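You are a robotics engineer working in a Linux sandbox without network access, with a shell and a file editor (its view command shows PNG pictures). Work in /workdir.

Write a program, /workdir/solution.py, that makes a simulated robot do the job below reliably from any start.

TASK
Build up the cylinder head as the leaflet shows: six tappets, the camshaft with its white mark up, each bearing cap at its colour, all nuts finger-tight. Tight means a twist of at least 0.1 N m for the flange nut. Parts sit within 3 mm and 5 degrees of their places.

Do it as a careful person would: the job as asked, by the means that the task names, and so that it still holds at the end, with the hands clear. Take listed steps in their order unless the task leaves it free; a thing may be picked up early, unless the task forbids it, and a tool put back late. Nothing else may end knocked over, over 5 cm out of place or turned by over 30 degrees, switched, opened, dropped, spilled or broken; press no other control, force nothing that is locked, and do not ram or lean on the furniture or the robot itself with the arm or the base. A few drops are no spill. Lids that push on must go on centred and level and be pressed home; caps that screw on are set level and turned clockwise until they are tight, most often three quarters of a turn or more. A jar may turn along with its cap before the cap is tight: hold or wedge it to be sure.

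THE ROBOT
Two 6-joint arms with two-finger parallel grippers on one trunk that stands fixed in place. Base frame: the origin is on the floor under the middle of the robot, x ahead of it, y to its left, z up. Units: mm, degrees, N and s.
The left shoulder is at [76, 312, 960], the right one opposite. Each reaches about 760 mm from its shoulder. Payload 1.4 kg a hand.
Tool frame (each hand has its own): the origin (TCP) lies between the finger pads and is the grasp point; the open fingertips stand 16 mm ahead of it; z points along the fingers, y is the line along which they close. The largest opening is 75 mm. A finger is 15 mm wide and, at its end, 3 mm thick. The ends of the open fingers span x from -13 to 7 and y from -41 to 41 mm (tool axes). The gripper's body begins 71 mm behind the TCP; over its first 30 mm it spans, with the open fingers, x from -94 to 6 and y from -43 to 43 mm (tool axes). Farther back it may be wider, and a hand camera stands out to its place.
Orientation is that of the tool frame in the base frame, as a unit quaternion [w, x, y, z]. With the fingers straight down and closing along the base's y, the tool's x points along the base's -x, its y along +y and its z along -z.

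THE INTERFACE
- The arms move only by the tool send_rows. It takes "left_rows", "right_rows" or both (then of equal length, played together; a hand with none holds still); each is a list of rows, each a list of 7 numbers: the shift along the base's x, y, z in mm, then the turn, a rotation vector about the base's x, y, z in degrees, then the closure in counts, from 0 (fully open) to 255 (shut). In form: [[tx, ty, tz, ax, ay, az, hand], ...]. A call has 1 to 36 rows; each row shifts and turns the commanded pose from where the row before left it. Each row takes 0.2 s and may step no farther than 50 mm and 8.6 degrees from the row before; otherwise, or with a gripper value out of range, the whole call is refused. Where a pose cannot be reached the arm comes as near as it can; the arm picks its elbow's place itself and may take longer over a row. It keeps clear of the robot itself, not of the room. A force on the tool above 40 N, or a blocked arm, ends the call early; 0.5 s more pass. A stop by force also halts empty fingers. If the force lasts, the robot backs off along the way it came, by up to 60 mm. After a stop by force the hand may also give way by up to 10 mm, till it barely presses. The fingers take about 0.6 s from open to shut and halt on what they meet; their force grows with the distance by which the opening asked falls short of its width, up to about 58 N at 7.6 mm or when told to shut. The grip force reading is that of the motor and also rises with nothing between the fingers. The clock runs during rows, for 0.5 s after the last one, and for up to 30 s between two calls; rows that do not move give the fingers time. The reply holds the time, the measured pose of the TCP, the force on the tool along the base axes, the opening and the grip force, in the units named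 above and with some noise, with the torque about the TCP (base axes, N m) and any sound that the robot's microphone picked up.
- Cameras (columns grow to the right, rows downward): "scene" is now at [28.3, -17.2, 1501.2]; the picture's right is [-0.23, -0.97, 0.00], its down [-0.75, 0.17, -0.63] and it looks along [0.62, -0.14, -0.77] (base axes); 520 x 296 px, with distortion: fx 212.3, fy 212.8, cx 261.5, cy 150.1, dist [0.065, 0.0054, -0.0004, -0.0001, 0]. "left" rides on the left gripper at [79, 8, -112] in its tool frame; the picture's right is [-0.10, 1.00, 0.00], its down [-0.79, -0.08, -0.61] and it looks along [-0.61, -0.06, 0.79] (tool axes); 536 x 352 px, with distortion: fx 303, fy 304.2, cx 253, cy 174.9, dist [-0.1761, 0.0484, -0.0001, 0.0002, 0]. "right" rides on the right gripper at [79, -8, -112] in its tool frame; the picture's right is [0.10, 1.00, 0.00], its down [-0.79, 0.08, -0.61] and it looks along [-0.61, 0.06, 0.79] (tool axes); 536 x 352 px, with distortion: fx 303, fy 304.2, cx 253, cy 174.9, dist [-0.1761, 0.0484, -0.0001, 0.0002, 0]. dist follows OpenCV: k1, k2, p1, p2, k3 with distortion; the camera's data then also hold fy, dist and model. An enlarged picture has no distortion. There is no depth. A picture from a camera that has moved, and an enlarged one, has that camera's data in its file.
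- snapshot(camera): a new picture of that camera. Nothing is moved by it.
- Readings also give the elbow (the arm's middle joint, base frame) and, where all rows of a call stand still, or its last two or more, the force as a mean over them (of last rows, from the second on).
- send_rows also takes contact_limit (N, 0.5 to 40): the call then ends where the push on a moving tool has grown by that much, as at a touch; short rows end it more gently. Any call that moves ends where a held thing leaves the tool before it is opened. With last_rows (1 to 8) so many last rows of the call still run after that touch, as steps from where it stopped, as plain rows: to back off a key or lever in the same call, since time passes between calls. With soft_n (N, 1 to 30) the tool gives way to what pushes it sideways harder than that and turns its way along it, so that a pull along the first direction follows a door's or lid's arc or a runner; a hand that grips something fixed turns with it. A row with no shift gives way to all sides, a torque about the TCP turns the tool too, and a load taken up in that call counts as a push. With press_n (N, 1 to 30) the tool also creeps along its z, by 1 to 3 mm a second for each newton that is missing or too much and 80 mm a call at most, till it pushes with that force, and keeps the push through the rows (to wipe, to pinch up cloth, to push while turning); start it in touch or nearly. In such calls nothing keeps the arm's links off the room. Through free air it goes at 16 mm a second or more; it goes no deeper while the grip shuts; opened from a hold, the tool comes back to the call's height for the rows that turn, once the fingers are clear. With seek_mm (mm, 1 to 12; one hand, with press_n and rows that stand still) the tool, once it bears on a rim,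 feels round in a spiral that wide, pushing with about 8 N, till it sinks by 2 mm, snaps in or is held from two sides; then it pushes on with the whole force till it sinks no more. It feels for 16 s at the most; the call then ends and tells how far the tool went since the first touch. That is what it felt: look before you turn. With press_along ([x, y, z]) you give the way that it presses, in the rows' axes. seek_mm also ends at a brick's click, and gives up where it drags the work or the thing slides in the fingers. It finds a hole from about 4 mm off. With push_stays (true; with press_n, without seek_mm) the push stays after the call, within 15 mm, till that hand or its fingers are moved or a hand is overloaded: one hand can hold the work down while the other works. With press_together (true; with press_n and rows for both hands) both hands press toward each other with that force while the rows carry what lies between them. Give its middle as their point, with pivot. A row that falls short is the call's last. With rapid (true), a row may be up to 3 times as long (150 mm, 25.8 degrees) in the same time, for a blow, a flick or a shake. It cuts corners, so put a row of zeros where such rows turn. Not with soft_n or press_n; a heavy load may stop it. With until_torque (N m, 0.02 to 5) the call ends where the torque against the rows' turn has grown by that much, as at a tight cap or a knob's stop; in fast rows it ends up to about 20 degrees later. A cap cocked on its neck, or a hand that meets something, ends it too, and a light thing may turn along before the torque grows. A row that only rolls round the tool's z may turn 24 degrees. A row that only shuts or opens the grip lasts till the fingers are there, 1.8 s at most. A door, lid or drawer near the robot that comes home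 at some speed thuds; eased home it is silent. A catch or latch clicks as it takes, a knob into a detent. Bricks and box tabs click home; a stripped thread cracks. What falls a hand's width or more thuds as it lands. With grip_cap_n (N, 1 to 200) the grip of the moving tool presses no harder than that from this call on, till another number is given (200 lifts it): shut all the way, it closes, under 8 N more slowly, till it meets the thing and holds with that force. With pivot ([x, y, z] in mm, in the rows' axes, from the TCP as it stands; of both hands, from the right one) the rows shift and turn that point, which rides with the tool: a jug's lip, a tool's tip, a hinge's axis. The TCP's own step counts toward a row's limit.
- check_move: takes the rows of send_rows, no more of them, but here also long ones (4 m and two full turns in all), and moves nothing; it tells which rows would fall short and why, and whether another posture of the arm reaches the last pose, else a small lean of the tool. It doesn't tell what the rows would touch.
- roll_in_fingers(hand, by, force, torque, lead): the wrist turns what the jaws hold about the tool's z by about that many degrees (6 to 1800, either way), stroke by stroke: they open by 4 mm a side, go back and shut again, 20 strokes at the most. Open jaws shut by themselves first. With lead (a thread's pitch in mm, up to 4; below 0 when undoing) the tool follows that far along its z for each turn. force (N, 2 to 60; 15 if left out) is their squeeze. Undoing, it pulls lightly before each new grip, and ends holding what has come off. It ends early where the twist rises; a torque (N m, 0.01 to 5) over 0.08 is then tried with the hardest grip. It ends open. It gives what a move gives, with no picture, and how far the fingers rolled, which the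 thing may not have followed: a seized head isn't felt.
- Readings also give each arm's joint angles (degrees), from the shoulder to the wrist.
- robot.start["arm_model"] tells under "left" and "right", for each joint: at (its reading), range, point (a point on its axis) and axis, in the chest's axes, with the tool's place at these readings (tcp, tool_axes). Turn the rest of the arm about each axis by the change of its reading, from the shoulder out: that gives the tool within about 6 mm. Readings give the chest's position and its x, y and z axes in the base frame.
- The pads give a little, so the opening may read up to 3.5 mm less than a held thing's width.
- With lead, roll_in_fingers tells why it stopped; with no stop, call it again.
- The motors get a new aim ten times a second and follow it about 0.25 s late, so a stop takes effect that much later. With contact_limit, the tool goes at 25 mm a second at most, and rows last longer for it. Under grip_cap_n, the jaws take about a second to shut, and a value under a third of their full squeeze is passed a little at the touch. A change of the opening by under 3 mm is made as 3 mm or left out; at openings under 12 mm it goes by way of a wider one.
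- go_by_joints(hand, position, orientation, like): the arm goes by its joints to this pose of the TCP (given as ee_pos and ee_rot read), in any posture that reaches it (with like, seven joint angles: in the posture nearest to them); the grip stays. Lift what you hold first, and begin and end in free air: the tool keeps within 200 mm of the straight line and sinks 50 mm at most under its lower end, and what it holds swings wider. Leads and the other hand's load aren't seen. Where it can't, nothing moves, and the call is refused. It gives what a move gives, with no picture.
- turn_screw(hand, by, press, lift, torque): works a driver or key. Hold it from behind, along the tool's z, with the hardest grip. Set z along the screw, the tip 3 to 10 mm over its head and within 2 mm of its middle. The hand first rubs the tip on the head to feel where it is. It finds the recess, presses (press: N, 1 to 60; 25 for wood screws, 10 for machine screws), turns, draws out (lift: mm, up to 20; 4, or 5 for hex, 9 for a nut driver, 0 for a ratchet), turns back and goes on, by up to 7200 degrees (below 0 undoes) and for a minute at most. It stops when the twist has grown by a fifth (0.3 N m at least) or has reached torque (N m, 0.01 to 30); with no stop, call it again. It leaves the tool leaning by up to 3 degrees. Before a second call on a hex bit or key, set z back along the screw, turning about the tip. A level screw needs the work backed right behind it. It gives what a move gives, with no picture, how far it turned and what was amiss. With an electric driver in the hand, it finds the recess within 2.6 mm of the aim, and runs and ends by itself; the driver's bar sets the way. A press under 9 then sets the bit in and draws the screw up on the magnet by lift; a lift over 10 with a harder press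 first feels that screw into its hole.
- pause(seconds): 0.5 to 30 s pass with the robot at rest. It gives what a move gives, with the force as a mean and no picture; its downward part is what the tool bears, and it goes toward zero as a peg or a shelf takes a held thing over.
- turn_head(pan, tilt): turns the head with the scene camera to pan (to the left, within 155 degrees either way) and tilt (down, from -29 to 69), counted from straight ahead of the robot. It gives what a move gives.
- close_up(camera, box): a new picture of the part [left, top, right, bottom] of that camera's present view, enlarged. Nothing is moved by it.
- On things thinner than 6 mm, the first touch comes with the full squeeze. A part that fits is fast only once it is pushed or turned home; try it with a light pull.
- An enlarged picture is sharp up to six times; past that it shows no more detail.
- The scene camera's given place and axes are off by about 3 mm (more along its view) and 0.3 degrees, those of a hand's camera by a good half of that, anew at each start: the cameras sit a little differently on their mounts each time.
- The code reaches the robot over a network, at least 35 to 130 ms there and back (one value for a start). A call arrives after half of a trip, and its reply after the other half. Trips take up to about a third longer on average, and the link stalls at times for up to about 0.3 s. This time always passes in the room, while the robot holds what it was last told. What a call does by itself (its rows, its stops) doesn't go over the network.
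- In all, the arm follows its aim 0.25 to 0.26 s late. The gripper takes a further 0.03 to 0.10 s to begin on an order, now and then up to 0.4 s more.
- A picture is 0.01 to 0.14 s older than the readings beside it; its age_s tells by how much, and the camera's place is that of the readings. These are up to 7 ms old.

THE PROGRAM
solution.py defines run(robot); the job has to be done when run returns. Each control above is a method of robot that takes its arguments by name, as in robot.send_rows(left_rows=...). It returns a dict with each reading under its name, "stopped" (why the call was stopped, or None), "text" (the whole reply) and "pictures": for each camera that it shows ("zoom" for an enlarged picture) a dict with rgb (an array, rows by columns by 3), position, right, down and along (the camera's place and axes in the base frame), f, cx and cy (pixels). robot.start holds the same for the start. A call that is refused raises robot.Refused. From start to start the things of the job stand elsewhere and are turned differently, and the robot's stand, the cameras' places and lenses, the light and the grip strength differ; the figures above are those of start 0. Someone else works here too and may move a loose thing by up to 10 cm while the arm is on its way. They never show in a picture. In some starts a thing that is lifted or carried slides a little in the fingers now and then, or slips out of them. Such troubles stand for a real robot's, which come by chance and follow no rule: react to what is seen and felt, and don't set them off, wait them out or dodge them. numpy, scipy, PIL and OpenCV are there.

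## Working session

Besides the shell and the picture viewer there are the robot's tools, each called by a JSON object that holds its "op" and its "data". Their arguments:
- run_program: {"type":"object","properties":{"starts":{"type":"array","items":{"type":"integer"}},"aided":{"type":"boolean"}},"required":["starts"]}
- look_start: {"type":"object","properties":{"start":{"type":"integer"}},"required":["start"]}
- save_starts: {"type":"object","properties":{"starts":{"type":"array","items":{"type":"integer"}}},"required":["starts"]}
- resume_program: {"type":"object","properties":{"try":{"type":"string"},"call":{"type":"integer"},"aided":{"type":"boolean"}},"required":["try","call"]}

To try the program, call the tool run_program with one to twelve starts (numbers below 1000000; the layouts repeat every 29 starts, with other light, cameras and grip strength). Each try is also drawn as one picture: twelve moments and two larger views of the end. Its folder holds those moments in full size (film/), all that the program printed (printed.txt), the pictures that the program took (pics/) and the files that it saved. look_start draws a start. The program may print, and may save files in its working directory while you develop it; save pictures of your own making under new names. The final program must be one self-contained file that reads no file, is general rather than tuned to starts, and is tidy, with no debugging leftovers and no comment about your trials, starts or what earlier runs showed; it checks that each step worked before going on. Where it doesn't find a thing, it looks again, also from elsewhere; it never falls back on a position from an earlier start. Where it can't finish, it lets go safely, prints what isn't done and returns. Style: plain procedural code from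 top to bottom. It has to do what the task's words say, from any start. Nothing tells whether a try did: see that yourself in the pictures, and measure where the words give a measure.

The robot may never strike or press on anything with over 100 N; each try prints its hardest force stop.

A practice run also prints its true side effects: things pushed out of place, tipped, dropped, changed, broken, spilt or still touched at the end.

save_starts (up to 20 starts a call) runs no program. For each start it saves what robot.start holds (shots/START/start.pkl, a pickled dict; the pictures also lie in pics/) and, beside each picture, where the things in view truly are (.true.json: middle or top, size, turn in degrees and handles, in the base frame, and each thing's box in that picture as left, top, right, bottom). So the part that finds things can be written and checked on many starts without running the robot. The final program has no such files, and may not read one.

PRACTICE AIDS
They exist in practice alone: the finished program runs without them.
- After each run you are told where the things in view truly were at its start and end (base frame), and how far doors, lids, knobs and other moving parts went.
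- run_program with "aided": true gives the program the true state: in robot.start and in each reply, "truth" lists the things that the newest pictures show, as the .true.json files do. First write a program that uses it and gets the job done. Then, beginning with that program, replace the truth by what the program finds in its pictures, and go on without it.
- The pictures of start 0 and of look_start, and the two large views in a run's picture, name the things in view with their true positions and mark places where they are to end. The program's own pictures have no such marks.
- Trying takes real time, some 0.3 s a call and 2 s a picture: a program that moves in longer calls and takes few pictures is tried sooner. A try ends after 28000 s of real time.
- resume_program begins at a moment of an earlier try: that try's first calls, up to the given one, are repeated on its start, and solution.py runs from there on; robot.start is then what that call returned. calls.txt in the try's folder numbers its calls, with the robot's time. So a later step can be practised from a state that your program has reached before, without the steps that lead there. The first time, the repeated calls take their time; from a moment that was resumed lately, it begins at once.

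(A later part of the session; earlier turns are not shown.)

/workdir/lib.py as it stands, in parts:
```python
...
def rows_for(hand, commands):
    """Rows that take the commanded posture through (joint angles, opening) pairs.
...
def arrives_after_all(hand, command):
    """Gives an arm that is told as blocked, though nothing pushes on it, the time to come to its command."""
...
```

```bash
cd /workdir; sed -n 45,112p src/2_move.py | cut -c1-190; grep -n "out of reach" runs/075_start6032/log.txt | cut -c1-900 | head -5; grep -n "^71[7-9]\|^72[0]" runs/075_start6032/calls.txt | cut -c1-300; sed -n 1,3p runs/075_start6032/log.txt | cut -c1-400
```

```text
    The robot rounds each row, so what is lost by that is carried on to the next."""
    arm, rows = arms[hand], []
    for q, gap in commands:
        probe = forward(hand, np.linspace(arm['aim'], q, 6))
        steps = np.array([step_between(a, b) for a, b in zip(probe, probe[1:])])
        longest = 5 * max(np.linalg.norm(steps[:, :3], axis=1).max() / 45, np.linalg.norm(steps[:, 3:], axis=1).max() / 8)
        poses = forward(hand, np.linspace(arm['aim'], q, int(longest) + 2))
        for a, b in zip(poses, poses[1:]):
            step = step_between(a, b) + arm['owed']
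            row = np.r_[step[:3].round(1), step[3:].round(2)]
            rows.append([*row.tolist(), int(round(np.clip(255 * (1 - gap / OPEN), 0, 255)))])
            arm['owed'] = step - row
        arm['aim'], arm['asked'] = q, gap
    return rows


def send(hand, commands, **options):
    """Runs the commands, and makes sure that they ran out and that nothing was lost."""
    arm = arms[hand]
    if not np.isfinite([q for q, _ in commands]).all():
        raise Trouble('the %s arm cannot reach that far' % hand)
    rows = rows_for(hand, commands)
    for first in range(0, len(rows), 36):
        reply = note(world['robot'].send_rows(**{hand + '_rows': rows[first:first + 36]}, **options))
        stop = reply['stopped'] or 'out of reach' * ('out of reach' in reply['text'])
        if stop:
            wanted, arm['aim'] = arm['aim'], arm['read']
            if 'blocked' in stop and 'row %d ' % len(rows) in stop and arrives_after_all(hand, wanted):
                stop = ''
        part = arm['part']
        if part and ('left the tool' in stop or arm['gap'] < 0.6 * KINDS[part['kind']]['width']):
            hold(hand, None)
            raise Trouble('the %s has slipped out' % part['name'])
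        if stop:
            raise Trouble('the %s arm did not get there: %s' % (hand, stop))


def arrives_after_all(hand, command):
    """Gives an arm that is told as blocked, though nothing pushes on it, the time to come to its command."""
    arm = arms[hand]
    if np.linalg.norm(arm['force']) > 20:
        return False
    go_by_joints(hand, command)
    note(world['robot'].pause(seconds=4))
    if np.abs(resting(hand, arm['q']) - command).max() < 5:
        return True
    go_by_joints(hand, resting(hand, arm['q']))
    return False


def lead_for(hand, q, force, point):
    """The lead with which the joints exert a force (N) at a point of the tool."""
    return np.degrees(jacobian(hand, q, point)[:3].T @ force) / 1000 / STIFFNESS


def resting(hand, q):
    """The command that holds a posture with no joint about to slip."""
    arm = arms[hand]
    return q + arm['lead'].mean(0) + lead_for(hand, q, (0, 0, 9.81 * arm['load']), arm['load_at'])


def slackened(hand, q):
    """The resting command, let down a little where it would lead so far that the arm counted as blocked."""
    command = resting(hand, q)
    lead = np.linalg.norm((forward(hand, command) - forward(hand, q))[:3, 3])
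    return command + np.clip((lead - 66) / 22, 0, 0.6) * LEAD * (0, 1, 1, 1, 0, 0)

1306:[719] TROUBLE At the nut: the right arm did not get there: out of reach
1618:[913] TROUBLE At the nut: the right arm did not get there: out of reach
1652:[936] TROUBLE At the nut: the right arm did not get there: out of reach
717:717 1268.8 s send_rows
718:718 1269.8 s send_rows
719:719 1271.2 s send_rows
720:720 1272.2 s send_rows
1 go_by_joints {'hand': 'left', 'position': [230.0, 500.0, 1020.0], 'like': [-43.063199613778956, 5.095881924320244, 0.0, 90.15111536111877, 84.75300271456098, 90.0, -43.063199613778956], 'orientation': [3.964989296528032e-17, 0.0, 1.0, 3.584193712702023e-17]} t 0.9 ([232.0, 501.6, 1019.5], [1.8, 0.1, 1.0], [0.02, 0.01, 0.04], 75.2, 0.0, [-43, 6, 0, 90, 85, 91, -42]) []
2 go_by_joints {'hand': 'right', 'position': [230.0, -500.0, 1020.0], 'like': [-43.063199613778956, 5.095881924320244, 0.0, 90.15111536111877, 84.75300271456098, 90.0, -43.063199613778956], 'orientation': [3.964989296528032e-17, 0.0, 1.0, -3.584193712702023e-17]} t 2.5 ([232.7, -503.6, 1019.1], [2.4, -2.2, 1.3], [-0.07, -0.01, -0.04], 75.2, 0.1, [-43, 6, 0, 89, 84, 91, -41]) []
3 turn_head {'pan': 0, 'tilt': 57} t 3.6 []
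```

```bash
cd /workdir; sed -n 722,760p runs/075_start6032/say.txt | cut -c1-160; cat hooks.py | head -80
```

```text
[948] nut_height 43.9
[950] sight right 0 0.49 [-0.4  0.7  0.1  0.   0.   0.1] chi 1.8 q [ 20.  44.  74.  15.  68. -22.]
[950] nut_height 43.5
[951] nudge [ 0.    0.    0.    1.38  0.51 -0.42] [ 0.04  0.    0.05  1.96  0.36 -0.19]
[951] settle 0.89 [-31.17  -5.66  61.6 ]
[952] set_fingers 14.0
[960] set_fingers 27.6
[967] newly_at [-24.18   0.26  44.49   0.55   1.6  -41.02]
[967] STEP nut (24, 80) 1749.9
[968] route ===== nut [-139.  347.] -> [24. 80.] left az 46 tilt 50 via None cost 37
[971] lie_of nut 971 [-139.  347.  -88.] 0.58 1
[971] look_at True 0.58 [-133.76  346.9   -85.37] lean 1
[973] look_at True 0.63 [-132.97  347.69  -84.68] lean 1
[974] nudge [0.   0.   0.   0.   0.6  0.58] [ 0.   -0.11  0.    0.01  0.69  0.53]
[974] settle 0.58 [-137.48  342.88  -71.39]
[975] set_fingers 12.0
[977] look_at_load 0.63 [ 9.37 -0.26 16.78]
[977] pick [ -7.03   0.24  17.88   0.02 129.34   0.05]
[977] attitude_for az -20 sink 5
[981] look_at_load 0.66 [ 9.28 -0.24 17.08]
[982] sight left 18 0.6 [-0.   0.7 -1.2  0.1  0.1  0.1] chi 2.8 q [25. 51. 54. 23. 94.  8.]
[982] look_at_work 0.6 [24.76 84.05 84.83  0.39  0.97 -0.  ]
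[984] look_at_load 0.67 [ 9.26 -0.28 17.05]
[985] sight left 8 0.55 [ 0.2  0.9 -1.1 -0.1  0.1  0.2] chi 7.1 q [25. 51. 59. 17. 93.  7.]
[985] look_at_work 0.55 [26.83 81.4  64.82 -0.14 -0.07 -0.  ]
[986] nudge [ 0.    0.    0.    0.45 -0.76  0.  ] [ 0.    0.06 -0.32  0.79 -0.83  0.  ]
[987] nudge [ 0.    0.    0.    0.    0.   -0.37] [ 0.    0.01  0.01  0.01  0.   -0.58]
[987] settle 0.89 [24.45 80.02 64.22  0.06  0.48  0.  ]
[988] look_at_load 0.67 [ 9.21 -0.31 17.06]
[988] sight left 0 0.5 [ 0.3 -0.2  1.  -0.1 -0.1  0. ] chi 3.9 q [25. 51. 58. 18. 92.  6.]
[988] look_at_work 0.5 [24.85 79.79 65.3   0.01  0.2   0.  ]
[988] align True
[989] land [23.99 80.24 55.27  0.39  0.99 -0.  ] [-0.    1.5  -0.05  0.03  0.13  0.14]
[990] look_at_load 0.66 [ 9.18 -0.32 17.02]
[990] sight left 0 0.4 [ 0.2 -0.3  0.8 -0.1 -0.1 -0. ] chi 4.3 q [25. 52. 58. 18. 92.  6.]
[990] look_at_work 0.4 [24.21 79.94 56.09  0.29  0.78  0.  ]
[991] work_in [25.84 79.88 49.55  0.13  0.13 -0.  ] [0.16 1.5  1.65 2.19 0.54 0.48]
[992] look_at_load 0.66 [ 9.02 -0.35 17.14]
[992] sight left 0 0.5 [ 0.3 -0.6  1.3 -0.1 -0.2 -0. ] chi 4.0 q [25. 52. 60. 15. 92.  7.]


# ======== development hooks
import os, pickle, time
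np.set_printoptions(precision=2, suppress=True, linewidth=200)
class Logged:
    def __init__(s, r): s.r = r; s.start = r.start; s.Refused = r.Refused; s.n = 0; s.last = r.start; s.f = open('log.txt', 'w'); s.t0 = time.time()
    def __getattr__(s, name):
        def call(**k):
            r = getattr(s.r, name)(**k); s.n += 1
            if 'left_ee_pos' in r: s.last = r
            s.reply = r
            brief = {a: (len(b) if a.endswith('rows') and not a.startswith('last') else b) for a, b in k.items()}
            hs = [h for h in HANDS if h + '_rows' in k or k.get('hand') == h]
            extra = [l for l in r['text'].split('\n') if not l.startswith(('time', 'left', 'right', 'chest', 'head'))]
            print(s.n, name, brief, 't', r.get('time'), *[(r.get(h + '_ee_pos'), r.get(h + '_wrist_force'), r.get(h + '_torque'), r.get(h + '_finger_gap'), r.get(h + '_grip_force'), [round(x) for x in r.get(h + '_joint angles', [])]) for h in hs], extra if name != 'close_up' else '', file=s.f, flush=True)
            return r
        return call
def say(*a):
    r = world['robot']; print('[%d]' % r.n, *a, file=r.f, flush=True); print('[%d]' % r.n, *a, file=open('say.txt', 'a'))
_take = take
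def take(camera, around=None, width=None):
    v = _take(camera, around, width); v['n'] = world['robot'].n
    os.makedirs('my', exist_ok=True)
    pickle.dump(dict({a: b for a, b in v.items() if a not in ('smooth', 'rgb', 'barred')}, rgb=(v['rgb'] * 255 + .5).astype('u1'), barred=np.packbits(v['barred']), tag=world.get('tag'), read=camera_in_base(world['robot'].reply['pictures']['zoom']), q=arms.get(camera, {}).get('q'), fitted=list(world.get('fitted', []))), open('my/%04d.pkl' % v['n'], 'wb'))
    return v
def traced(name, show):
    f = globals()[name]
    def g(*a, **k):
        world['tag'] = name; t0 = time.process_time(); r = f(*a, **k); say(name, *show(r, *a), *['cpu %.0f' % (time.process_time() - t0)] * (time.process_time() - t0 > 3)); return r
    globals()[name] = g
def hp(h):
    if not arms[h]['part']: return tool_pose(h)[:3, 3]
    T = held_pose(h); return six(T @ spin(2, -heading(T) if arms[h]['part']['kind'] in ROUND else -180 * (abs(heading(T)) > 90)))
def tilt_of(T): return round(np.degrees(np.arctan2(-T[2, 0], -T[2, 2])))
def lead_now(h): return np.linalg.norm((forward(h, arms[h]['aim']) - forward(h, arms[h]['read']))[:3, 3])
_find = find
def find(*a, **k):
    r = _find(*a, **k); world['support'] = r[2]; return r
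traced('look_at', lambda r, h, p, w: (r, round(world['support'], 2), middle(p['kind'], p['pose']), 'lean', round(lean(p['pose']))))
traced('lie_of', lambda r, k, v, at, w: (k, v['n'], np.round(at), round(r[1], 2), r[0] is not None and round(lean(r[0]))))
traced('find_fallen', lambda r, n, g: (n, len(g), [(round(float(x[0]), 3), x[1].round().tolist()) for x in sorted(g, key=lambda x: -x[0])[:4]], [middle(p['kind'], p['pose']).round() for p in world['parts'][-1:]]))
traced('landing', lambda r, h, s: (r[:3, 3], 'lean', round(lean(r)), 'tilt', tilt_of(spin(2, -heading(tool_for(h, r) @ spin(1, 180))) @ tool_for(h, r))))
traced('look_at_work', lambda r, h, *a: (round(r, 2), hp(h)))
traced('look_at_load', lambda r, h, *a: (round(r, 2), arms[h]['held'][:3, 3]))
traced('settle', lambda r, h, *a: (round(r, 2), hp(h)))
traced('land', lambda r, h, *a: (hp(h), arms[h]['aim'] - arms[h]['q']))
traced('work_in', lambda r, h, *a: (hp(h), arms[h]['aim'] - arms[h]['q']))
traced('set_fingers', lambda r, h, *a: (r,))
traced('pick', lambda r, h, *a: (r and six(inv(arms[h]['held'])),))
traced('align', lambda r, *a: (r,))
traced('let_go', lambda r, h, *a: ())
traced('put_down', lambda r, h, *a: ())
traced('press_home', lambda r, p, f: (f,))
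traced('nut_height', lambda r, *a: (round(r, 1),))
traced('find_fingers', lambda r, h: (r, six(arms[h]['mount'])))
traced('find_head', lambda r: (six(inv(world['base'])),))
traced('newly_at', lambda r, *a: (None if r is None else six(r['pose']),))
traced('vantage', lambda r, s: (s, r[0], r[0] and six(tool_pose(*r))))
traced('recognise', lambda r, *a: ({k: [p['pose'][:2, 3].round().astype(int).tolist() for p in world['parts'] if p['kind'] == k and p['state'] == 'loose'] for k in KINDS}, 'leaflet' in world['fixtures'] and six(world['fixtures']['leaflet'][0])[[0, 1, 5]].round()))
def show_plan(r, ps, m=np.eye(4)):
    if r[0] == np.inf: return ('none',)
    c, *r = r
    G = r[0]['pose'] @ r[2] @ r[3]; az = np.degrees(np.arctan2(-G[0, 1], G[1, 1]))
    return ('=====', r[0]['name'], r[0]['pose'][:2, 3].round(), *['lean %d' % lean(r[0]['pose'])] * (not stands(r[0])), '->', m[:2, 3], r[1], 'az', round(az), 'tilt', tilt_of(spin(2, -az) @ G), 'via', r[4][0][:2, 3].round() if r[4] else None, 'cost %.0f' % c)
traced('route', show_plan)
_rescue = rescue
def rescue(ps):
    r = _rescue(ps)
    if ps: say('route', *show_plan(r, ps), 'RESCUE')
    return r
traced('attitude_for', lambda r, h, m: ('az', round(heading(r[0])), 'sink', r[1]))
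traced('stroke_for', lambda r, p: ('=====', r[0], tilt_of(r[1]), int(r[2]), int(r[3])))
_nudge = nudge
def nudge(h, change):
    q = arms[h]['q']; _nudge(h, change); say('nudge', change, arms[h]['q'] - q)
_send = send
def send(h, commands, **k):
    heavy = arms[h]['load'] > HEAVY
    try: _send(h, commands, **k)
```

```bash
cd /workdir; sed -n 1290,1308p runs/075_start6032/log.txt | cut -c1-520; echo; sed -n 1640,1654p runs/075_start6032/log.txt | cut -c1-520; grep -n "def joint_room" -A8 src/*.py; grep -n "^LOW\|^HIGH\|LOW, HIGH" src/*.py
```

```text
708 send_rows {'right_rows': 2} t 1257.7 ([639.4, -44.8, 899.0], [-6.9, -4.0, 0.4], [-0.07, 0.03, 0.08], 12.0, 33.3, [30, 55, 0, 57, 19, 121, 24]) []
709 send_rows {'right_rows': 12} t 1261.3 ([644.7, -52.7, 897.7], [-6.8, -2.1, 0.1], [-0.02, -0.05, -0.05], 28.0, 0.1, [18, 52, 0, 64, 12, 64, -21]) []
710 close_up {'camera': 'right', 'box': [142, 59, 356, 200]} t None 
[710] sight right 0 0.5 [ 0.1 -0.2  0.  -0.  -0.  -0. ] chi 0.1 q [ 18.  52.  64.  12.  65. -21.]
[710] nut_height 43.8
[710] settle 0.46 [18.04 -4.37 63.15]
711 send_rows {'right_rows': 1, 'grip_cap_n': 40} t 1262.7 ([646.1, -53.6, 898.0], [-7.9, -1.5, -0.5], [-0.02, -0.16, -0.06], 12.0, 32.6, [18, 52, 0, 63, 13, 64, -22]) []
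[711] set_fingers 12.0
712 send_rows {'right_rows': 2} t 1263.9 ([644.9, -50.9, 899.7], [6.4, 2.2, 1.5], [-0.11, 0.09, 0.07], 12.0, 33.2, [19, 51, 0, 66, 10, 69, -17]) []
713 send_rows {'right_rows': 2} t 1264.9 ([644.4, -50.4, 899.8], [4.0, 1.3, 1.6], [-0.05, -0.02, 0.09], 12.0, 33.2, [20, 49, 0, 69, 7, 75, -13]) []
714 send_rows {'right_rows': 2} t 1265.8 ([643.6, -50.0, 899.7], [4.7, 0.9, 0.1], [-0.04, -0.01, 0.06], 12.0, 33.0, [21, 48, 0, 71, 5, 81, -8]) []
715 send_rows {'right_rows': 2} t 1266.8 ([643.0, -49.3, 900.0], [5.0, 1.6, 1.5], [-0.04, 0.06, 0.18], 12.0, 33.3, [23, 48, 0, 71, 5, 87, -4]) []
716 send_rows {'right_rows': 2} t 1267.8 ([642.7, -48.5, 899.9], [5.5, 1.2, 1.0], [-0.05, 0.04, 0.26], 12.0, 33.4, [24, 48, 0, 71, 5, 92, 0]) []
717 send_rows {'right_rows': 2} t 1268.8 ([641.3, -48.0, 898.6], [-4.6, -3.0, 0.5], [0.02, 0.04, 0.34], 12.4, 34.6, [25, 48, 0, 71, 5, 98, 4]) []
718 send_rows {'right_rows': 2} t 1269.8 ([641.0, -47.3, 898.5], [-3.8, -2.9, 0.3], [-0.02, 0.04, 0.38], 12.8, 36.6, [26, 49, 0, 69, 7, 104, 8]) []
719 send_rows {'right_rows': 1} t 1271.2 ([641.4, -47.6, 899.3], [-0.3, -0.4, 1.0], [-0.01, 0.01, 0.02], 27.6, 0.1, [26, 49, 0, 69, 7, 104, 8]) []
[719] TROUBLE At the nut: the right arm did not get there: out of reach
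720 send_rows {'right_rows': 1} t 1272.2 ([641.6, -48.1, 899.3], [-0.3, -0.3, -0.2], [-0.03, -0.01, -0.01], 41.6, 0.1, [26, 49, 0, 69, 7, 104, 8]) []
[720] set_fingers 41.6

[927] nut_height 44.6
[927] settle 0.45 [-28.14  -4.15  63.54]
928 send_rows {'right_rows': 1, 'grip_cap_n': 40} t 1697.2 ([599.4, -52.0, 897.6], [0.1, 0.4, 3.6], [-0.09, 0.03, -0.02], 14.0, 33.7, [20, 44, 0, 75, 13, 67, -22]) []
[928] set_fingers 14.0
929 send_rows {'right_rows': 2} t 1698.2 ([598.5, -49.4, 899.0], [4.6, 1.6, -0.1], [-0.07, 0.04, 0.18], 14.0, 33.4, [21, 42, 0, 78, 10, 72, -18]) []
930 send_rows {'right_rows': 2} t 1699.2 ([597.8, -49.0, 899.2], [4.5, 2.0, 1.0], [0.0, 0.0, 0.12], 13.6, 32.8, [22, 41, 0, 80, 8, 77, -13]) []
931 send_rows {'right_rows': 2} t 1700.2 ([597.8, -48.2, 899.5], [5.1, 2.1, 0.9], [-0.09, -0.04, 0.04], 13.6, 30.4, [24, 41, 0, 81, 6, 83, -8]) []
932 send_rows {'right_rows': 2} t 1701.7 ([596.9, -48.3, 899.3], [4.5, 2.9, 0.3], [-0.08, -0.08, -0.04], 12.8, 33.0, [25, 40, 0, 81, 6, 89, -3]) []
933 send_rows {'right_rows': 2} t 1703.2 ([595.8, -48.1, 899.2], [3.8, 1.5, 0.1], [-0.06, -0.1, 0.04], 12.0, 33.9, [26, 40, 0, 81, 6, 95, 2]) []
934 send_rows {'right_rows': 2} t 1704.2 ([594.9, -47.7, 898.1], [-3.7, -2.6, -1.2], [0.04, -0.05, 0.32], 12.0, 34.5, [27, 41, 0, 81, 7, 99, 6]) []
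935 send_rows {'right_rows': 2} t 1705.2 ([594.4, -46.9, 898.1], [-4.1, -3.0, -0.7], [0.01, -0.05, 0.38], 12.8, 36.1, [28, 42, 0, 79, 9, 104, 10]) []
936 send_rows {'right_rows': 1} t 1706.6 ([594.7, -47.3, 899.0], [1.7, 0.7, 0.7], [0.0, 0.0, -0.02], 27.6, 0.0, [28, 42, 0, 79, 9, 104, 10]) []
[936] TROUBLE At the nut: the right arm did not get there: out of reach
937 send_rows {'right_rows': 1} t 1707.6 ([594.9, -47.8, 898.9], [0.7, -0.4, 0.2], [-0.02, 0.01, 0.01], 41.6, 0.0, [28, 42, 0, 79, 9, 104, 10]) []
[937] set_fingers 41.6
src/1_kin.py:225:def joint_room(q):
src/1_kin.py-226-    """Degrees to the nearest joint limit; negative where there is no such posture."""
src/1_kin.py-227-    return np.nan_to_num(np.minimum(q - LOW, HIGH - q).min(-1), nan=-99)
src/1_kin.py:15:LOW = np.array([-148, -88, 22, -88, 2, -118.0])
src/1_kin.py:16:HIGH = np.array([173, 118, 175, 88, 178, 118.0])
src/1_kin.py:227:    return np.nan_to_num(np.minimum(q - LOW, HIGH - q).min(-1), nan=-99)
```

```bash
cd /workdir; grep -n "def set_fingers" -A12 src/*.py | cut -c1-170
python3 - <<'EOF'
p='src/2_move.py'
s=open(p).read()
s=s.replace("""    rows = rows_for(hand, commands)
    for first in range(0, len(rows), 36):
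""","""    moves = any((q != arm['aim']).any() for q, _ in commands)
    rows = rows_for(hand, commands)
    for first in range(0, len(rows), 36):
""")
s=s.replace("""            if 'blocked' in stop and 'row %d ' % len(rows) in stop and arrives_after_all(hand, wanted):
                stop = ''
""","""            if 'blocked' in stop and 'row %d ' % len(rows) in stop and arrives_after_all(hand, wanted):
                stop = ''
            if stop == 'out of reach' and not moves:
                stop = ''
""")
open(p,'w').write(s)
EOF
./mk.sh; cmp solution.py lib.py && echo same; wc -l solution.py; grep -n "truth\|pickle\|open(\|hooks\|say(" solution.py; sed -n 60,85p src/2_move.py; grep -n "send(hand" solution.py | cut -c1-170
```

```text
src/2_move.py:226:def set_fingers(hand, gap, force=None):
src/2_move.py-227-    options = {} if force is None else {'grip_cap_n': force}
src/2_move.py-228-    send(hand, [(arms[hand]['aim'], gap)], **options)
src/2_move.py-229-    return arms[hand]['gap']
same
2229 solution.py


def send(hand, commands, **options):
    """Runs the commands, and makes sure that they ran out and that nothing was lost."""
    arm = arms[hand]
    if not np.isfinite([q for q, _ in commands]).all():
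        raise Trouble('the %s arm cannot reach that far' % hand)
    moves = any((q != arm['aim']).any() for q, _ in commands)
    rows = rows_for(hand, commands)
    for first in range(0, len(rows), 36):
        reply = note(world['robot'].send_rows(**{hand + '_rows': rows[first:first + 36]}, **options))
        stop = reply['stopped'] or 'out of reach' * ('out of reach' in reply['text'])
        if stop:
            wanted, arm['aim'] = arm['aim'], arm['read']
            if 'blocked' in stop and 'row %d ' % len(rows) in stop and arrives_after_all(hand, wanted):
                stop = ''
            if stop == 'out of reach' and not moves:
                stop = ''
        part = arm['part']
        if part and ('left the tool' in stop or arm['gap'] < 0.6 * KINDS[part['kind']]['width']):
            hold(hand, None)
            raise Trouble('the %s has slipped out' % part['name'])
        if stop:
            raise Trouble('the %s arm did not get there: %s' % (hand, stop))


289:def send(hand, commands, **options):
359:    send(hand, [(q, gap) for q in [arm['aim']] * (regrip is not None) + commands], **options)
399:    send(hand, [(command, arm['asked']) for command in commands])
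458:    send(hand, [(arms[hand]['aim'], gap)], **options)
1767:    send(hand, [(rest, 0)] * 3 + [(rest, gap)] * 3)
1834:    send(hand, [(centre + lead_for(hand, q, push, point), arm['asked']) for push in pushes + [(0, 0, -last[1])] * 2])
```

{"op": "run_program", "data": {"starts": [7015,7016,7017,7018,7019,7020,7021,7022,7023,7024], "aided": false}}

```text
start 7015: the program ran to its end; ended at 3040 s after 1629 calls; force stops 0; side effects: none; picture: runs/076_start7015/film.png
truly, at the start (base frame, mm): bucket tappet middle [501.0, 84.0, 752.0], turned 43.0 degrees; bucket tappet middle [624.0, 77.0, 752.0], turned -90.0 degrees; bucket tappet middle [512.0, 226.0, 752.0], turned -105.0 degrees; bucket tappet middle [612.0, 147.0, 752.0], turned -170.0 degrees; bucket tappet middle [588.0, 226.0, 752.0], turned 9.0 degrees; bucket tappet middle [524.0, 364.0, 752.0], turned 34.0 degrees; camshaft middle [311.0, -356.0, 775.0], turned -95.0 degrees; red-marked bearing cap middle [505.0, -336.0, 749.0], turned -10.0 degrees; yellow-marked bearing cap middle [519.0, -470.0, 749.0], turned -133.0 degrees; blue-marked bearing cap middle [626.0, -318.0, 749.0], turned -86.0 degrees; flange nut middle [428.0, 134.0, 745.0], turned 88.0 degrees; flange nut middle [336.0, 117.0, 745.0], turned -62.0 degrees; flange nut middle [427.0, 379.0, 745.0], turned -137.0 degrees; flange nut middle [353.0, -10.0, 745.0], turned 129.0 degrees; flange nut middle [402.0, 172.0, 745.0], turned -146.0 degrees; flange nut middle [320.0, 244.0, 745.0], turned -100.0 degrees
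truly, at the end (base frame, mm): bucket tappet middle [525.0, -120.0, 828.0], turned 133.0 degrees; bucket tappet middle [525.0, -160.0, 828.0], turned -65.0 degrees; bucket tappet middle [525.0, -80.0, 828.0], turned -134.0 degrees; bucket tappet middle [525.0, -200.0, 828.0], turned -33.0 degrees; bucket tappet middle [525.0, 0.0, 828.0], turned -70.0 degrees; bucket tappet middle [525.0, -40.0, 828.0], turned 134.0 degrees; camshaft middle [525.0, -86.0, 855.0], turned -90.0 degrees; red-marked bearing cap middle [525.0, -20.0, 864.0], turned -91.0 degrees; yellow-marked bearing cap middle [525.0, -100.0, 864.0], turned -91.0 degrees; blue-marked bearing cap middle [525.0, -180.0, 864.0], turned -90.0 degrees; flange nut middle [549.0, -20.0, 879.0], turned 47.0 degrees; flange nut middle [549.0, -100.0, 879.0], turned -114.0 degrees; flange nut middle [501.0, -180.0, 879.0], turned 37.0 degrees; flange nut middle [501.0, -100.0, 879.0], turned 135.0 degrees; flange nut middle [501.0, -20.0, 879.0], turned 169.0 degrees; flange nut middle [549.0, -180.0, 879.0], turned -175.0 degrees
At the tappet: the tappet is not where it was
At the nut: the fingers have missed the nut
The head is built up and all nuts are tight.

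start 7016: the program ran to its end; ended at 2771 s after 1494 calls; force stops 0; side effects: none; picture: runs/076_start7016/film.png
truly, at the start (base frame, mm): bucket tappet middle [401.0, 236.0, 752.0], turned -126.0 degrees; bucket tappet middle [625.0, 258.0, 752.0], turned -119.0 degrees; bucket tappet middle [394.0, 321.0, 752.0], turned -120.0 degrees; bucket tappet middle [513.0, 288.0, 752.0], turned -169.0 degrees; bucket tappet middle [548.0, 345.0, 752.0], turned -58.0 degrees; bucket tappet middle [489.0, 418.0, 752.0], turned -14.0 degrees; camshaft middle [336.0, -234.0, 775.0], turned -103.0 degrees; red-marked bearing cap middle [562.0, -260.0, 749.0], turned -31.0 degrees; yellow-marked bearing cap middle [560.0, -401.0, 749.0], turned 4.0 degrees; blue-marked bearing cap middle [575.0, -182.0, 749.0], turned 128.0 degrees; flange nut middle [300.0, 21.0, 745.0], turned 86.0 degrees; flange nut middle [349.0, 272.0, 745.0], turned 86.0 degrees; flange nut middle [287.0, 307.0, 745.0], turned 5.0 degrees; flange nut middle [358.0, 71.0, 745.0], turned 75.0 degrees; flange nut middle [325.0, 164.0, 745.0], turned -78.0 degrees; flange nut middle [454.0, 314.0, 745.0], turned 120.0 degrees
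truly, at the end (base frame, mm): bucket tappet middle [525.0, 110.0, 828.0], turned 123.0 degrees; bucket tappet middle [525.0, -50.0, 828.0], turned -30.0 degrees; bucket tappet middle [525.0, 150.0, 828.0], turned -110.0 degrees; bucket tappet middle [525.0, -10.0, 828.0], turned 178.0 degrees; bucket tappet middle [525.0, 70.0, 828.0], turned 179.0 degrees; bucket tappet middle [525.0, 30.0, 828.0], turned 85.0 degrees; camshaft middle [525.0, 63.0, 855.0], turned -90.0 degrees; red-marked bearing cap middle [525.0, 130.0, 864.0], turned 89.0 degrees; yellow-marked bearing cap middle [525.0, 50.0, 864.0], turned 89.0 degrees; blue-marked bearing cap middle [525.0, -30.0, 864.0], turned 89.0 degrees; flange nut middle [501.0, 50.0, 879.0], turned 157.0 degrees; flange nut middle [549.0, -30.0, 879.0], turned 107.0 degrees; flange nut middle [501.0, -30.0, 879.0], turned 16.0 degrees; flange nut middle [549.0, 130.0, 879.0], turned 117.0 degrees; flange nut middle [501.0, 130.0, 879.0], turned -9.0 degrees; flange nut middle [549.0, 50.0, 879.0], turned 107.0 degrees
The head is built up and all nuts are tight.

start 7017: the program ran to its end; ended at 2903 s after 1627 calls; force stops 0; side effects: none; picture: runs/076_start7017/film.png
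truly, at the start (base frame, mm): bucket tappet middle [337.0, -48.0, 752.0], turned -74.0 degrees; bucket tappet middle [449.0, 96.0, 752.0], turned -117.0 degrees; bucket tappet middle [533.0, 155.0, 752.0], turned -86.0 degrees; bucket tappet middle [594.0, -38.0, 752.0], turned 101.0 degrees; bucket tappet middle [547.0, 45.0, 752.0], turned 110.0 degrees; bucket tappet middle [540.0, 220.0, 752.0], turned -125.0 degrees; camshaft middle [285.0, -327.0, 775.0], turned -102.0 degrees; red-marked bearing cap middle [542.0, -496.0, 749.0], turned 11.0 degrees; yellow-marked bearing cap middle [389.0, -418.0, 749.0], turned 160.0 degrees; blue-marked bearing cap middle [482.0, -414.0, 749.0], turned -89.0 degrees; flange nut middle [276.0, -33.0, 745.0], turned 148.0 degrees; flange nut middle [241.0, 57.0, 745.0], turned -174.0 degrees; flange nut middle [465.0, 188.0, 745.0], turned -32.0 degrees; flange nut middle [355.0, 13.0, 745.0], turned -176.0 degrees; flange nut middle [394.0, 52.0, 745.0], turned -25.0 degrees; flange nut middle [395.0, 152.0, 745.0], turned 58.0 degrees
truly, at the end (base frame, mm): bucket tappet middle [475.0, -90.0, 828.0], turned 115.0 degrees; bucket tappet middle [475.0, -170.0, 828.0], turned -77.0 degrees; bucket tappet middle [475.0, -250.0, 828.0], turned -107.0 degrees; bucket tappet middle [475.0, -210.0, 828.0], turned 69.0 degrees; camshaft middle [475.0, -136.0, 855.0], turned -90.0 degrees; red-marked bearing cap middle [475.0, -70.0, 864.0], turned 90.0 degrees; yellow-marked bearing cap middle [474.0, -150.0, 864.0], turned 89.0 degrees; blue-marked bearing cap middle [475.0, -230.0, 864.0], turned -91.0 degrees; flange nut middle [451.0, -150.0, 879.0], turned 96.0 degrees; flange nut middle [451.0, -70.0, 879.0],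 turned 108.0 degrees; flange nut middle [451.0, -230.0, 879.0], turned -152.0 degrees; flange nut middle [499.0, -150.0, 879.0], turned 160.0 degrees; flange nut middle [499.0, -70.0, 879.0], turned -34.0 degrees; flange nut middle [499.0, -230.0, 879.0], turned -3.0 degrees; camshaft cradle middle [281.0, -340.0, 757.0], turned -101.0 degrees
The head is built up and all nuts are tight.

start 7018: the program ran to its end; ended at 3964 s after 2177 calls; force stops 0; side effects: none; picture: runs/076_start7018/film.png
truly, at the start (base frame, mm): bucket tappet middle [530.0, 177.0, 752.0], turned 26.0 degrees; bucket tappet middle [591.0, 196.0, 752.0], turned -96.0 degrees; bucket tappet middle [507.0, 381.0, 752.0], turned -110.0 degrees; bucket tappet middle [704.0, 173.0, 752.0], turned 15.0 degrees; bucket tappet middle [646.0, 196.0, 752.0], turned 131.0 degrees; bucket tappet middle [603.0, 290.0, 752.0], turned -96.0 degrees; camshaft middle [429.0, -342.0, 775.0], turned -94.0 degrees; red-marked bearing cap middle [542.0, -425.0, 749.0], turned 129.0 degrees; yellow-marked bearing cap middle [755.0, -303.0, 749.0], turned -129.0 degrees; blue-marked bearing cap middle [561.0, -317.0, 749.0], turned 53.0 degrees; flange nut middle [492.0, 103.0, 745.0], turned -146.0 degrees; flange nut middle [402.0, 340.0, 745.0], turned 18.0 degrees; flange nut middle [461.0, 249.0, 745.0], turned 62.0 degrees; flange nut middle [398.0, 93.0, 745.0], turned 1.0 degrees; flange nut middle [435.0, 205.0, 745.0], turned 135.0 degrees; flange nut middle [486.0, 298.0, 745.0], turned 30.0 degrees
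truly, at the end (base frame, mm): bucket tappet middle [625.0, 10.0, 828.0], turned -156.0 degrees; bucket tappet middle [625.0, -70.0, 828.0], turned -44.0 degrees; bucket tappet middle [625.0, -150.0, 828.0], turned -35.0 degrees; bucket tappet middle [625.0, 50.0, 828.0], turned -148.0 degrees; camshaft middle [625.0, -36.0, 855.0], turned -90.0 degrees; red-marked bearing cap middle [625.0, 30.0, 864.0], turned 89.0 degrees; yellow-marked bearing cap middle [625.0, -50.0, 864.0], turned -91.0 degrees; blue-marked bearing cap middle [625.0, -130.0, 864.0], turned 89.0 degrees; flange nut middle [601.0, -50.0, 879.0], turned -166.0 degrees; flange nut middle [601.0, -130.0, 879.0], turned -35.0 degrees; flange nut middle [649.0, -130.0, 879.0], turned 26.0 degrees; flange nut middle [649.0, -50.0, 879.0], turned -81.0 degrees; flange nut middle [601.0, 30.0, 879.0], turned 48.0 degrees; flange nut middle [649.0, 30.0, 879.0], turned -62.0 degrees; camshaft cradle middle [427.0, -356.0, 757.0], turned -94.0 degrees
At the tappet: the tappet sits askew in the fingers
At the tappet: the tappet sits askew in the fingers
At the tappet: the tappet sits askew in the fingers
The head is built up and all nuts are tight.

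start 7019: the program ran to its end; ended at 3146 s after 1629 calls; force stops 0; side effects: none; picture: runs/076_start7019/film.png
truly, at the start (base frame, mm): bucket tappet middle [580.0, 221.0, 752.0], turned 171.0 degrees; bucket tappet middle [523.0, 144.0, 752.0], turned -100.0 degrees; bucket tappet middle [534.0, 369.0, 752.0], turned -115.0 degrees; bucket tappet middle [626.0, 116.0, 752.0], turned -29.0 degrees; bucket tappet middle [701.0, 177.0, 752.0], turned -173.0 degrees; bucket tappet middle [485.0, 318.0, 752.0], turned 17.0 degrees; camshaft middle [323.0, -332.0, 775.0], turned -84.0 degrees; red-marked bearing cap middle [478.0, -418.0, 749.0], turned -15.0 degrees; yellow-marked bearing cap middle [481.0, -542.0, 749.0], turned 49.0 degrees; blue-marked bearing cap middle [477.0, -339.0, 749.0], turned 51.0 degrees; flange nut middle [370.0, 16.0, 745.0], turned -92.0 degrees; flange nut middle [341.0, 181.0, 745.0], turned 140.0 degrees; flange nut middle [448.0, 267.0, 745.0], turned 91.0 degrees; flange nut middle [411.0, 76.0, 745.0], turned -6.0 degrees; flange nut middle [302.0, 53.0, 745.0], turned 49.0 degrees; flange nut middle [473.0, 215.0, 745.0], turned 116.0 degrees
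truly, at the end (base frame, mm): bucket tappet middle [525.0, 0.0, 828.0], turned 73.0 degrees; bucket tappet middle [525.0, -40.0, 828.0], turned -68.0 degrees; bucket tappet middle [525.0, -80.0, 828.0], turned 136.0 degrees; bucket tappet middle [525.0, -160.0, 828.0], turned -96.0 degrees; bucket tappet middle [525.0, -200.0, 828.0], turned -12.0 degrees; bucket tappet middle [525.0, -120.0, 828.0], turned 47.0 degrees; camshaft middle [525.0, -86.0, 855.0], turned -90.0 degrees; red-marked bearing cap middle [525.0, -20.0, 864.0], turned 89.0 degrees; yellow-marked bearing cap middle [525.0, -100.0, 864.0], turned 90.0 degrees; blue-marked bearing cap middle [525.0, -180.0, 864.0], turned 89.0 degrees; flange nut middle [549.0, -100.0, 879.0], turned -85.0 degrees; flange nut middle [501.0, -20.0, 879.0], turned 111.0 degrees; flange nut middle [501.0, -180.0, 879.0], turned 87.0 degrees; flange nut middle [549.0, -20.0, 879.0], turned -19.0 degrees; flange nut middle [501.0, -100.0, 879.0], turned 12.0 degrees; flange nut middle [549.0, -180.0, 879.0], turned 91.0 degrees
At the tappet: the tappet is not where it was
The head is built up and all nuts are tight.

start 7020: the program ran to its end; ended at 3024 s after 1552 calls; force stops 0; side effects: none; picture: runs/076_start7020/film.png
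truly, at the start (base frame, mm): bucket tappet middle [380.0, 216.0, 752.0], turned -10.0 degrees; bucket tappet middle [391.0, 313.0, 752.0], turned -40.0 degrees; bucket tappet middle [323.0, 373.0, 752.0], turned 35.0 degrees; bucket tappet middle [429.0, 257.0, 752.0], turned -99.0 degrees; bucket tappet middle [588.0, 260.0, 752.0], turned 17.0 degrees; bucket tappet middle [505.0, 313.0, 752.0], turned 106.0 degrees; camshaft middle [266.0, -230.0, 775.0], turned -97.0 degrees; red-marked bearing cap middle [459.0, -261.0, 749.0], turned -144.0 degrees; yellow-marked bearing cap middle [611.0, -363.0, 749.0], turned 130.0 degrees; blue-marked bearing cap middle [535.0, -219.0, 749.0], turned 164.0 degrees; flange nut middle [278.0, 191.0, 745.0], turned -119.0 degrees; flange nut middle [270.0, 261.0, 745.0], turned -46.0 degrees; flange nut middle [250.0, 357.0, 745.0], turned 82.0 degrees; flange nut middle [237.0, 129.0, 745.0], turned -69.0 degrees; flange nut middle [328.0, 210.0, 745.0], turned 6.0 degrees; flange nut middle [302.0, 312.0, 745.0], turned -121.0 degrees
truly, at the end (base frame, mm): bucket tappet middle [475.0, 60.0, 828.0], turned -140.0 degrees; bucket tappet middle [475.0, -100.0, 828.0], turned -176.0 degrees; bucket tappet middle [475.0, 100.0, 828.0], turned 45.0 degrees; bucket tappet middle [475.0, -60.0, 828.0], turned -122.0 degrees; bucket tappet middle [475.0, 20.0, 828.0], turned -53.0 degrees; bucket tappet middle [475.0, -20.0, 828.0], turned -153.0 degrees; camshaft middle [475.0, 13.0, 855.0], turned -90.0 degrees; red-marked bearing cap middle [475.0, 80.0, 864.0], turned 91.0 degrees; yellow-marked bearing cap middle [474.0, 0.0, 864.0], turned 90.0 degrees; blue-marked bearing cap middle [475.0, -80.0, 864.0], turned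 89.0 degrees; flange nut middle [451.0, 80.0, 879.0], turned -113.0 degrees; flange nut middle [499.0, -80.0, 879.0], turned -111.0 degrees; flange nut middle [451.0, -80.0, 879.0], turned -87.0 degrees; flange nut middle [451.0, 0.0, 879.0], turned -124.0 degrees; flange nut middle [499.0, 0.0, 879.0], turned -79.0 degrees; flange nut middle [499.0, 80.0, 879.0], turned 109.0 degrees
The head is built up and all nuts are tight.

start 7021: the program ran to its end; ended at 2960 s after 1580 calls; force stops 0; side effects: none; picture: runs/076_start7021/film.png
truly, at the start (base frame, mm): bucket tappet middle [519.0, 222.0, 752.0], turned -104.0 degrees; bucket tappet middle [607.0, 339.0, 752.0], turned 162.0 degrees; bucket tappet middle [399.0, 281.0, 752.0], turned -70.0 degrees; bucket tappet middle [656.0, 236.0, 752.0], turned 109.0 degrees; bucket tappet middle [780.0, 241.0, 752.0], turned -112.0 degrees; bucket tappet middle [431.0, 417.0, 752.0], turned 167.0 degrees; camshaft middle [408.0, -194.0, 775.0], turned -91.0 degrees; red-marked bearing cap middle [630.0, -237.0, 749.0], turned -131.0 degrees; yellow-marked bearing cap middle [540.0, -452.0, 749.0], turned 23.0 degrees; blue-marked bearing cap middle [544.0, -240.0, 749.0], turned -73.0 degrees; flange nut middle [478.0, 290.0, 745.0], turned -118.0 degrees; flange nut middle [358.0, 277.0, 745.0], turned -105.0 degrees; flange nut middle [311.0, 242.0, 745.0], turned -42.0 degrees; flange nut middle [413.0, 202.0, 745.0], turned 96.0 degrees; flange nut middle [550.0, 266.0, 745.0], turned 60.0 degrees; flange nut middle [290.0, 327.0, 745.0], turned -155.0 degrees
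truly, at the end (base frame, mm): bucket tappet middle [525.0, 20.0, 828.0], turned 143.0 degrees; bucket tappet middle [525.0, 100.0, 828.0], turned 71.0 degrees; bucket tappet middle [525.0, -20.0, 828.0], turned -91.0 degrees; bucket tappet middle [525.0, -60.0, 828.0], turned 61.0 degrees; bucket tappet middle [525.0, -100.0, 828.0], turned -44.0 degrees; bucket tappet middle [525.0, 60.0, 828.0], turned 24.0 degrees; camshaft middle [525.0, 13.0, 855.0], turned -90.0 degrees; red-marked bearing cap middle [525.0, 80.0, 864.0], turned 90.0 degrees; yellow-marked bearing cap middle [525.0, 0.0, 864.0], turned 90.0 degrees; blue-marked bearing cap middle [525.0, -80.0, 864.0], turned -91.0 degrees; flange nut middle [501.0, 0.0, 879.0], turned 159.0 degrees; flange nut middle [501.0, 80.0, 879.0], turned 150.0 degrees; flange nut middle [549.0, -80.0, 879.0], turned -80.0 degrees; flange nut middle [549.0, 80.0, 879.0], turned 127.0 degrees; flange nut middle [549.0, 0.0, 879.0], turned -30.0 degrees; flange nut middle [501.0, -80.0, 879.0], turned 179.0 degrees
The head is built up and all nuts are tight.

start 7022: the program ran to its end; ended at 662 s after 472 calls; force stops 0; side effects: none; picture: runs/076_start7022/film.png
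truly, at the start (base frame, mm): bucket tappet middle [349.0, 199.0, 752.0], turned -13.0 degrees; bucket tappet middle [350.0, 287.0, 752.0], turned 101.0 degrees; bucket tappet middle [416.0, 474.0, 752.0], turned -85.0 degrees; bucket tappet middle [597.0, 281.0, 752.0], turned -149.0 degrees; bucket tappet middle [523.0, 266.0, 752.0], turned -137.0 degrees; camshaft middle [349.0, -215.0, 775.0], turned -86.0 degrees; red-marked bearing cap middle [622.0, -274.0, 749.0], turned 25.0 degrees; yellow-marked bearing cap middle [479.0, -326.0, 749.0], turned -44.0 degrees; blue-marked bearing cap middle [523.0, -204.0, 749.0], turned 153.0 degrees; flange nut middle [355.0, 245.0, 745.0], turned 151.0 degrees; flange nut middle [280.0, 230.0, 745.0], turned -32.0 degrees; flange nut middle [279.0, 313.0, 745.0], turned -122.0 degrees; flange nut middle [425.0, 236.0, 745.0], turned -63.0 degrees; flange nut middle [433.0, 303.0, 745.0], turned -89.0 degrees; flange nut middle [300.0, 405.0, 745.0], turned 164.0 degrees; camshaft cradle middle [350.0, -229.0, 757.0], turned -86.0 degrees
truly, at the end (base frame, mm): bucket tappet middle [525.0, 150.0, 828.0], turned 177.0 degrees; bucket tappet middle [499.0, 91.0, 843.0], turned 24.0 degrees; bucket tappet middle [525.0, 110.0, 828.0], turned 165.0 degrees; bucket tappet middle [525.0, 30.0, 828.0], turned 139.0 degrees; bucket tappet middle [525.0, 70.0, 828.0], turned 163.0 degrees; bucket tappet middle [525.0, -10.0, 828.0], turned -22.0 degrees; camshaft middle [349.0, -215.0, 775.0], turned -86.0 degrees; red-marked bearing cap middle [622.0, -274.0, 749.0], turned 25.0 degrees; yellow-marked bearing cap middle [479.0, -326.0, 749.0], turned -44.0 degrees; blue-marked bearing cap middle [523.0, -204.0,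 749.0], turned 153.0 degrees; flange nut middle [355.0, 245.0, 745.0], turned 151.0 degrees; flange nut middle [280.0, 230.0, 745.0], turned -32.0 degrees; flange nut middle [279.0, 313.0, 745.0], turned -122.0 degrees; flange nut middle [425.0, 236.0, 745.0], turned -63.0 degrees; flange nut middle [433.0, 303.0, 745.0], turned -89.0 degrees; flange nut middle [300.0, 405.0, 745.0], turned 164.0 degrees
At the tappet: the tappet has slipped out
At the tappet: the tappet is not where it was
At the tappet: the tappet has slipped out
At the tappet: no hand can bring the tappet to its place
At the tappet: no hand can bring the tappet to its place
At the tappet: no hand can bring the tappet to its place
At the tappet: no hand can bring the tappet to its place
At the tappet: no hand can bring the tappet to its place
At the tappet: no hand can bring the tappet to its place
At the tappet: no hand can bring the tappet to its place
At the tappet: no hand can bring the tappet to its place
At the tappet: no hand can bring the tappet to its place
At the tappet: no hand can bring the tappet to its place
At the tappet: no hand can bring the tappet to its place
At the tappet: no hand can bring the tappet to its place
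At the tappet: no hand can bring the tappet to its place
At the tappet: no hand can bring the tappet to its place
At the tappet: no hand can bring the tappet to its place
At the tappet: no hand can bring the tappet to its place
Giving up: the tappet could not be fitted
Not done: the tappet at (0, -100) on the head
Not done: the camshaft at (0, 0) on the head
Not done: the red cap at (0, 80) on the head
Not done: the yellow cap at (0, 0) on the head
Not done: the blue cap at (0, -80) on the head
Not done: the nut at (24, 0) on the head
Not done: the nut at (-24, 0) on the head
Not done: the nut at (24, 80) on the head
Not done: the nut at (-24, 80) on the head
Not done: the nut at (24, -80) on the head
Not done: the nut at (-24, -80) on the head

start 7023: the program ran to its end; ended at 3537 s after 1779 calls; force stops 1, the hardest at 40 N; side effects: none; picture: runs/076_start7023/film.png
truly, at the start (base frame, mm): bucket tappet middle [531.0, 200.0, 752.0], turned 66.0 degrees; bucket tappet middle [451.0, 322.0, 752.0], turned -66.0 degrees; bucket tappet middle [505.0, 354.0, 752.0], turned 127.0 degrees; bucket tappet middle [648.0, 241.0, 752.0], turned 37.0 degrees; bucket tappet middle [519.0, 286.0, 752.0], turned 81.0 degrees; bucket tappet middle [679.0, 405.0, 752.0], turned 134.0 degrees; camshaft middle [411.0, -155.0, 775.0], turned -83.0 degrees; red-marked bearing cap middle [550.0, -265.0, 749.0], turned -11.0 degrees; blue-marked bearing cap middle [630.0, -241.0, 749.0], turned -38.0 degrees; flange nut middle [426.0, 223.0, 745.0], turned 95.0 degrees; flange nut middle [352.0, 210.0, 745.0], turned -154.0 degrees; flange nut middle [392.0, 290.0, 745.0], turned -14.0 degrees; flange nut middle [442.0, 127.0, 745.0], turned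 -24.0 degrees; flange nut middle [580.0, 282.0, 745.0], turned -47.0 degrees; flange nut middle [420.0, 371.0, 745.0], turned 2.0 degrees; camshaft cradle middle [413.0, -169.0, 757.0], turned -83.0 degrees
truly, at the end (base frame, mm): bucket tappet middle [575.0, -20.0, 828.0], turned -179.0 degrees; bucket tappet middle [575.0, 60.0, 828.0], turned -67.0 degrees; bucket tappet middle [575.0, -100.0, 828.0], turned -169.0 degrees; camshaft middle [575.0, 13.0, 855.0], turned -90.0 degrees; red-marked bearing cap middle [575.0, 80.0, 864.0], turned -91.0 degrees; yellow-marked bearing cap middle [575.0, 0.0, 864.0], turned -90.0 degrees; blue-marked bearing cap middle [575.0, -80.0, 864.0], turned -90.0 degrees; flange nut middle [599.0, 80.0, 879.0], turned -1.0 degrees; flange nut middle [599.0, -80.0, 879.0], turned 159.0 degrees; flange nut middle [551.0, 80.0, 879.0], turned -2.0 degrees; flange nut middle [599.0, 0.0, 879.0], turned -70.0 degrees; flange nut middle [551.0, -80.0, 879.0], turned -151.0 degrees; flange nut middle [551.0, 0.0, 879.0], turned -111.0 degrees
At the tappet: the tappet has slipped out
At the tappet: the tappet has slipped out
At the tappet: the fingers do not get round the tappet
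While clearing away: the left arm did not get there: stopped in row 1 (left hand): the force on the tool passed its limit at 40 N (the readings are from after the stop); the commanded pose is now the measured one
At the tappet: the tappet is not where it was
The head is built up and all nuts are tight.

start 7024: the program ran to its end; ended at 3242 s after 1623 calls; force stops 0; side effects: none; picture: runs/076_start7024/film.png
truly, at the start (base frame, mm): bucket tappet middle [451.0, 193.0, 752.0], turned 149.0 degrees; bucket tappet middle [562.0, 229.0, 752.0], turned -88.0 degrees; bucket tappet middle [552.0, 309.0, 752.0], turned 32.0 degrees; bucket tappet middle [678.0, 215.0, 752.0], turned -63.0 degrees; bucket tappet middle [508.0, 209.0, 752.0], turned -64.0 degrees; bucket tappet middle [588.0, 379.0, 752.0], turned -109.0 degrees; camshaft middle [359.0, -151.0, 775.0], turned -95.0 degrees; red-marked bearing cap middle [515.0, -256.0, 749.0], turned 107.0 degrees; yellow-marked bearing cap middle [746.0, -396.0, 749.0], turned 127.0 degrees; blue-marked bearing cap middle [618.0, -226.0, 749.0], turned 126.0 degrees; flange nut middle [350.0, 167.0, 745.0], turned -79.0 degrees; flange nut middle [382.0, 204.0, 745.0], turned -88.0 degrees; flange nut middle [342.0, 218.0, 745.0], turned -37.0 degrees; flange nut middle [406.0, 65.0, 745.0], turned -103.0 degrees; flange nut middle [457.0, 242.0, 745.0], turned -28.0 degrees; flange nut middle [526.0, 354.0, 745.0], turned -153.0 degrees
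truly, at the end (base frame, mm): bucket tappet middle [575.0, -20.0, 828.0], turned 168.0 degrees; bucket tappet middle [575.0, -60.0, 828.0], turned -96.0 degrees; bucket tappet middle [575.0, 60.0, 828.0], turned 22.0 degrees; bucket tappet middle [575.0, -100.0, 828.0], turned -83.0 degrees; bucket tappet middle [575.0, 20.0, 828.0], turned -154.0 degrees; camshaft middle [575.0, 13.0, 855.0], turned -90.0 degrees; red-marked bearing cap middle [575.0, 80.0, 864.0], turned -91.0 degrees; yellow-marked bearing cap middle [575.0, 0.0, 864.0], turned 90.0 degrees; blue-marked bearing cap middle [575.0, -81.0, 864.0], turned 90.0 degrees; flange nut middle [551.0, 80.0, 879.0], turned -148.0 degrees; flange nut middle [551.0, -80.0, 879.0], turned -142.0 degrees; flange nut middle [599.0, -80.0, 879.0], turned -77.0 degrees; flange nut middle [551.0, 0.0, 879.0], turned -72.0 degrees; flange nut middle [599.0, 80.0, 879.0], turned 1.0 degrees; flange nut middle [599.0, 0.0, 879.0], turned -162.0 degrees
The head is built up and all nuts are tight.
```

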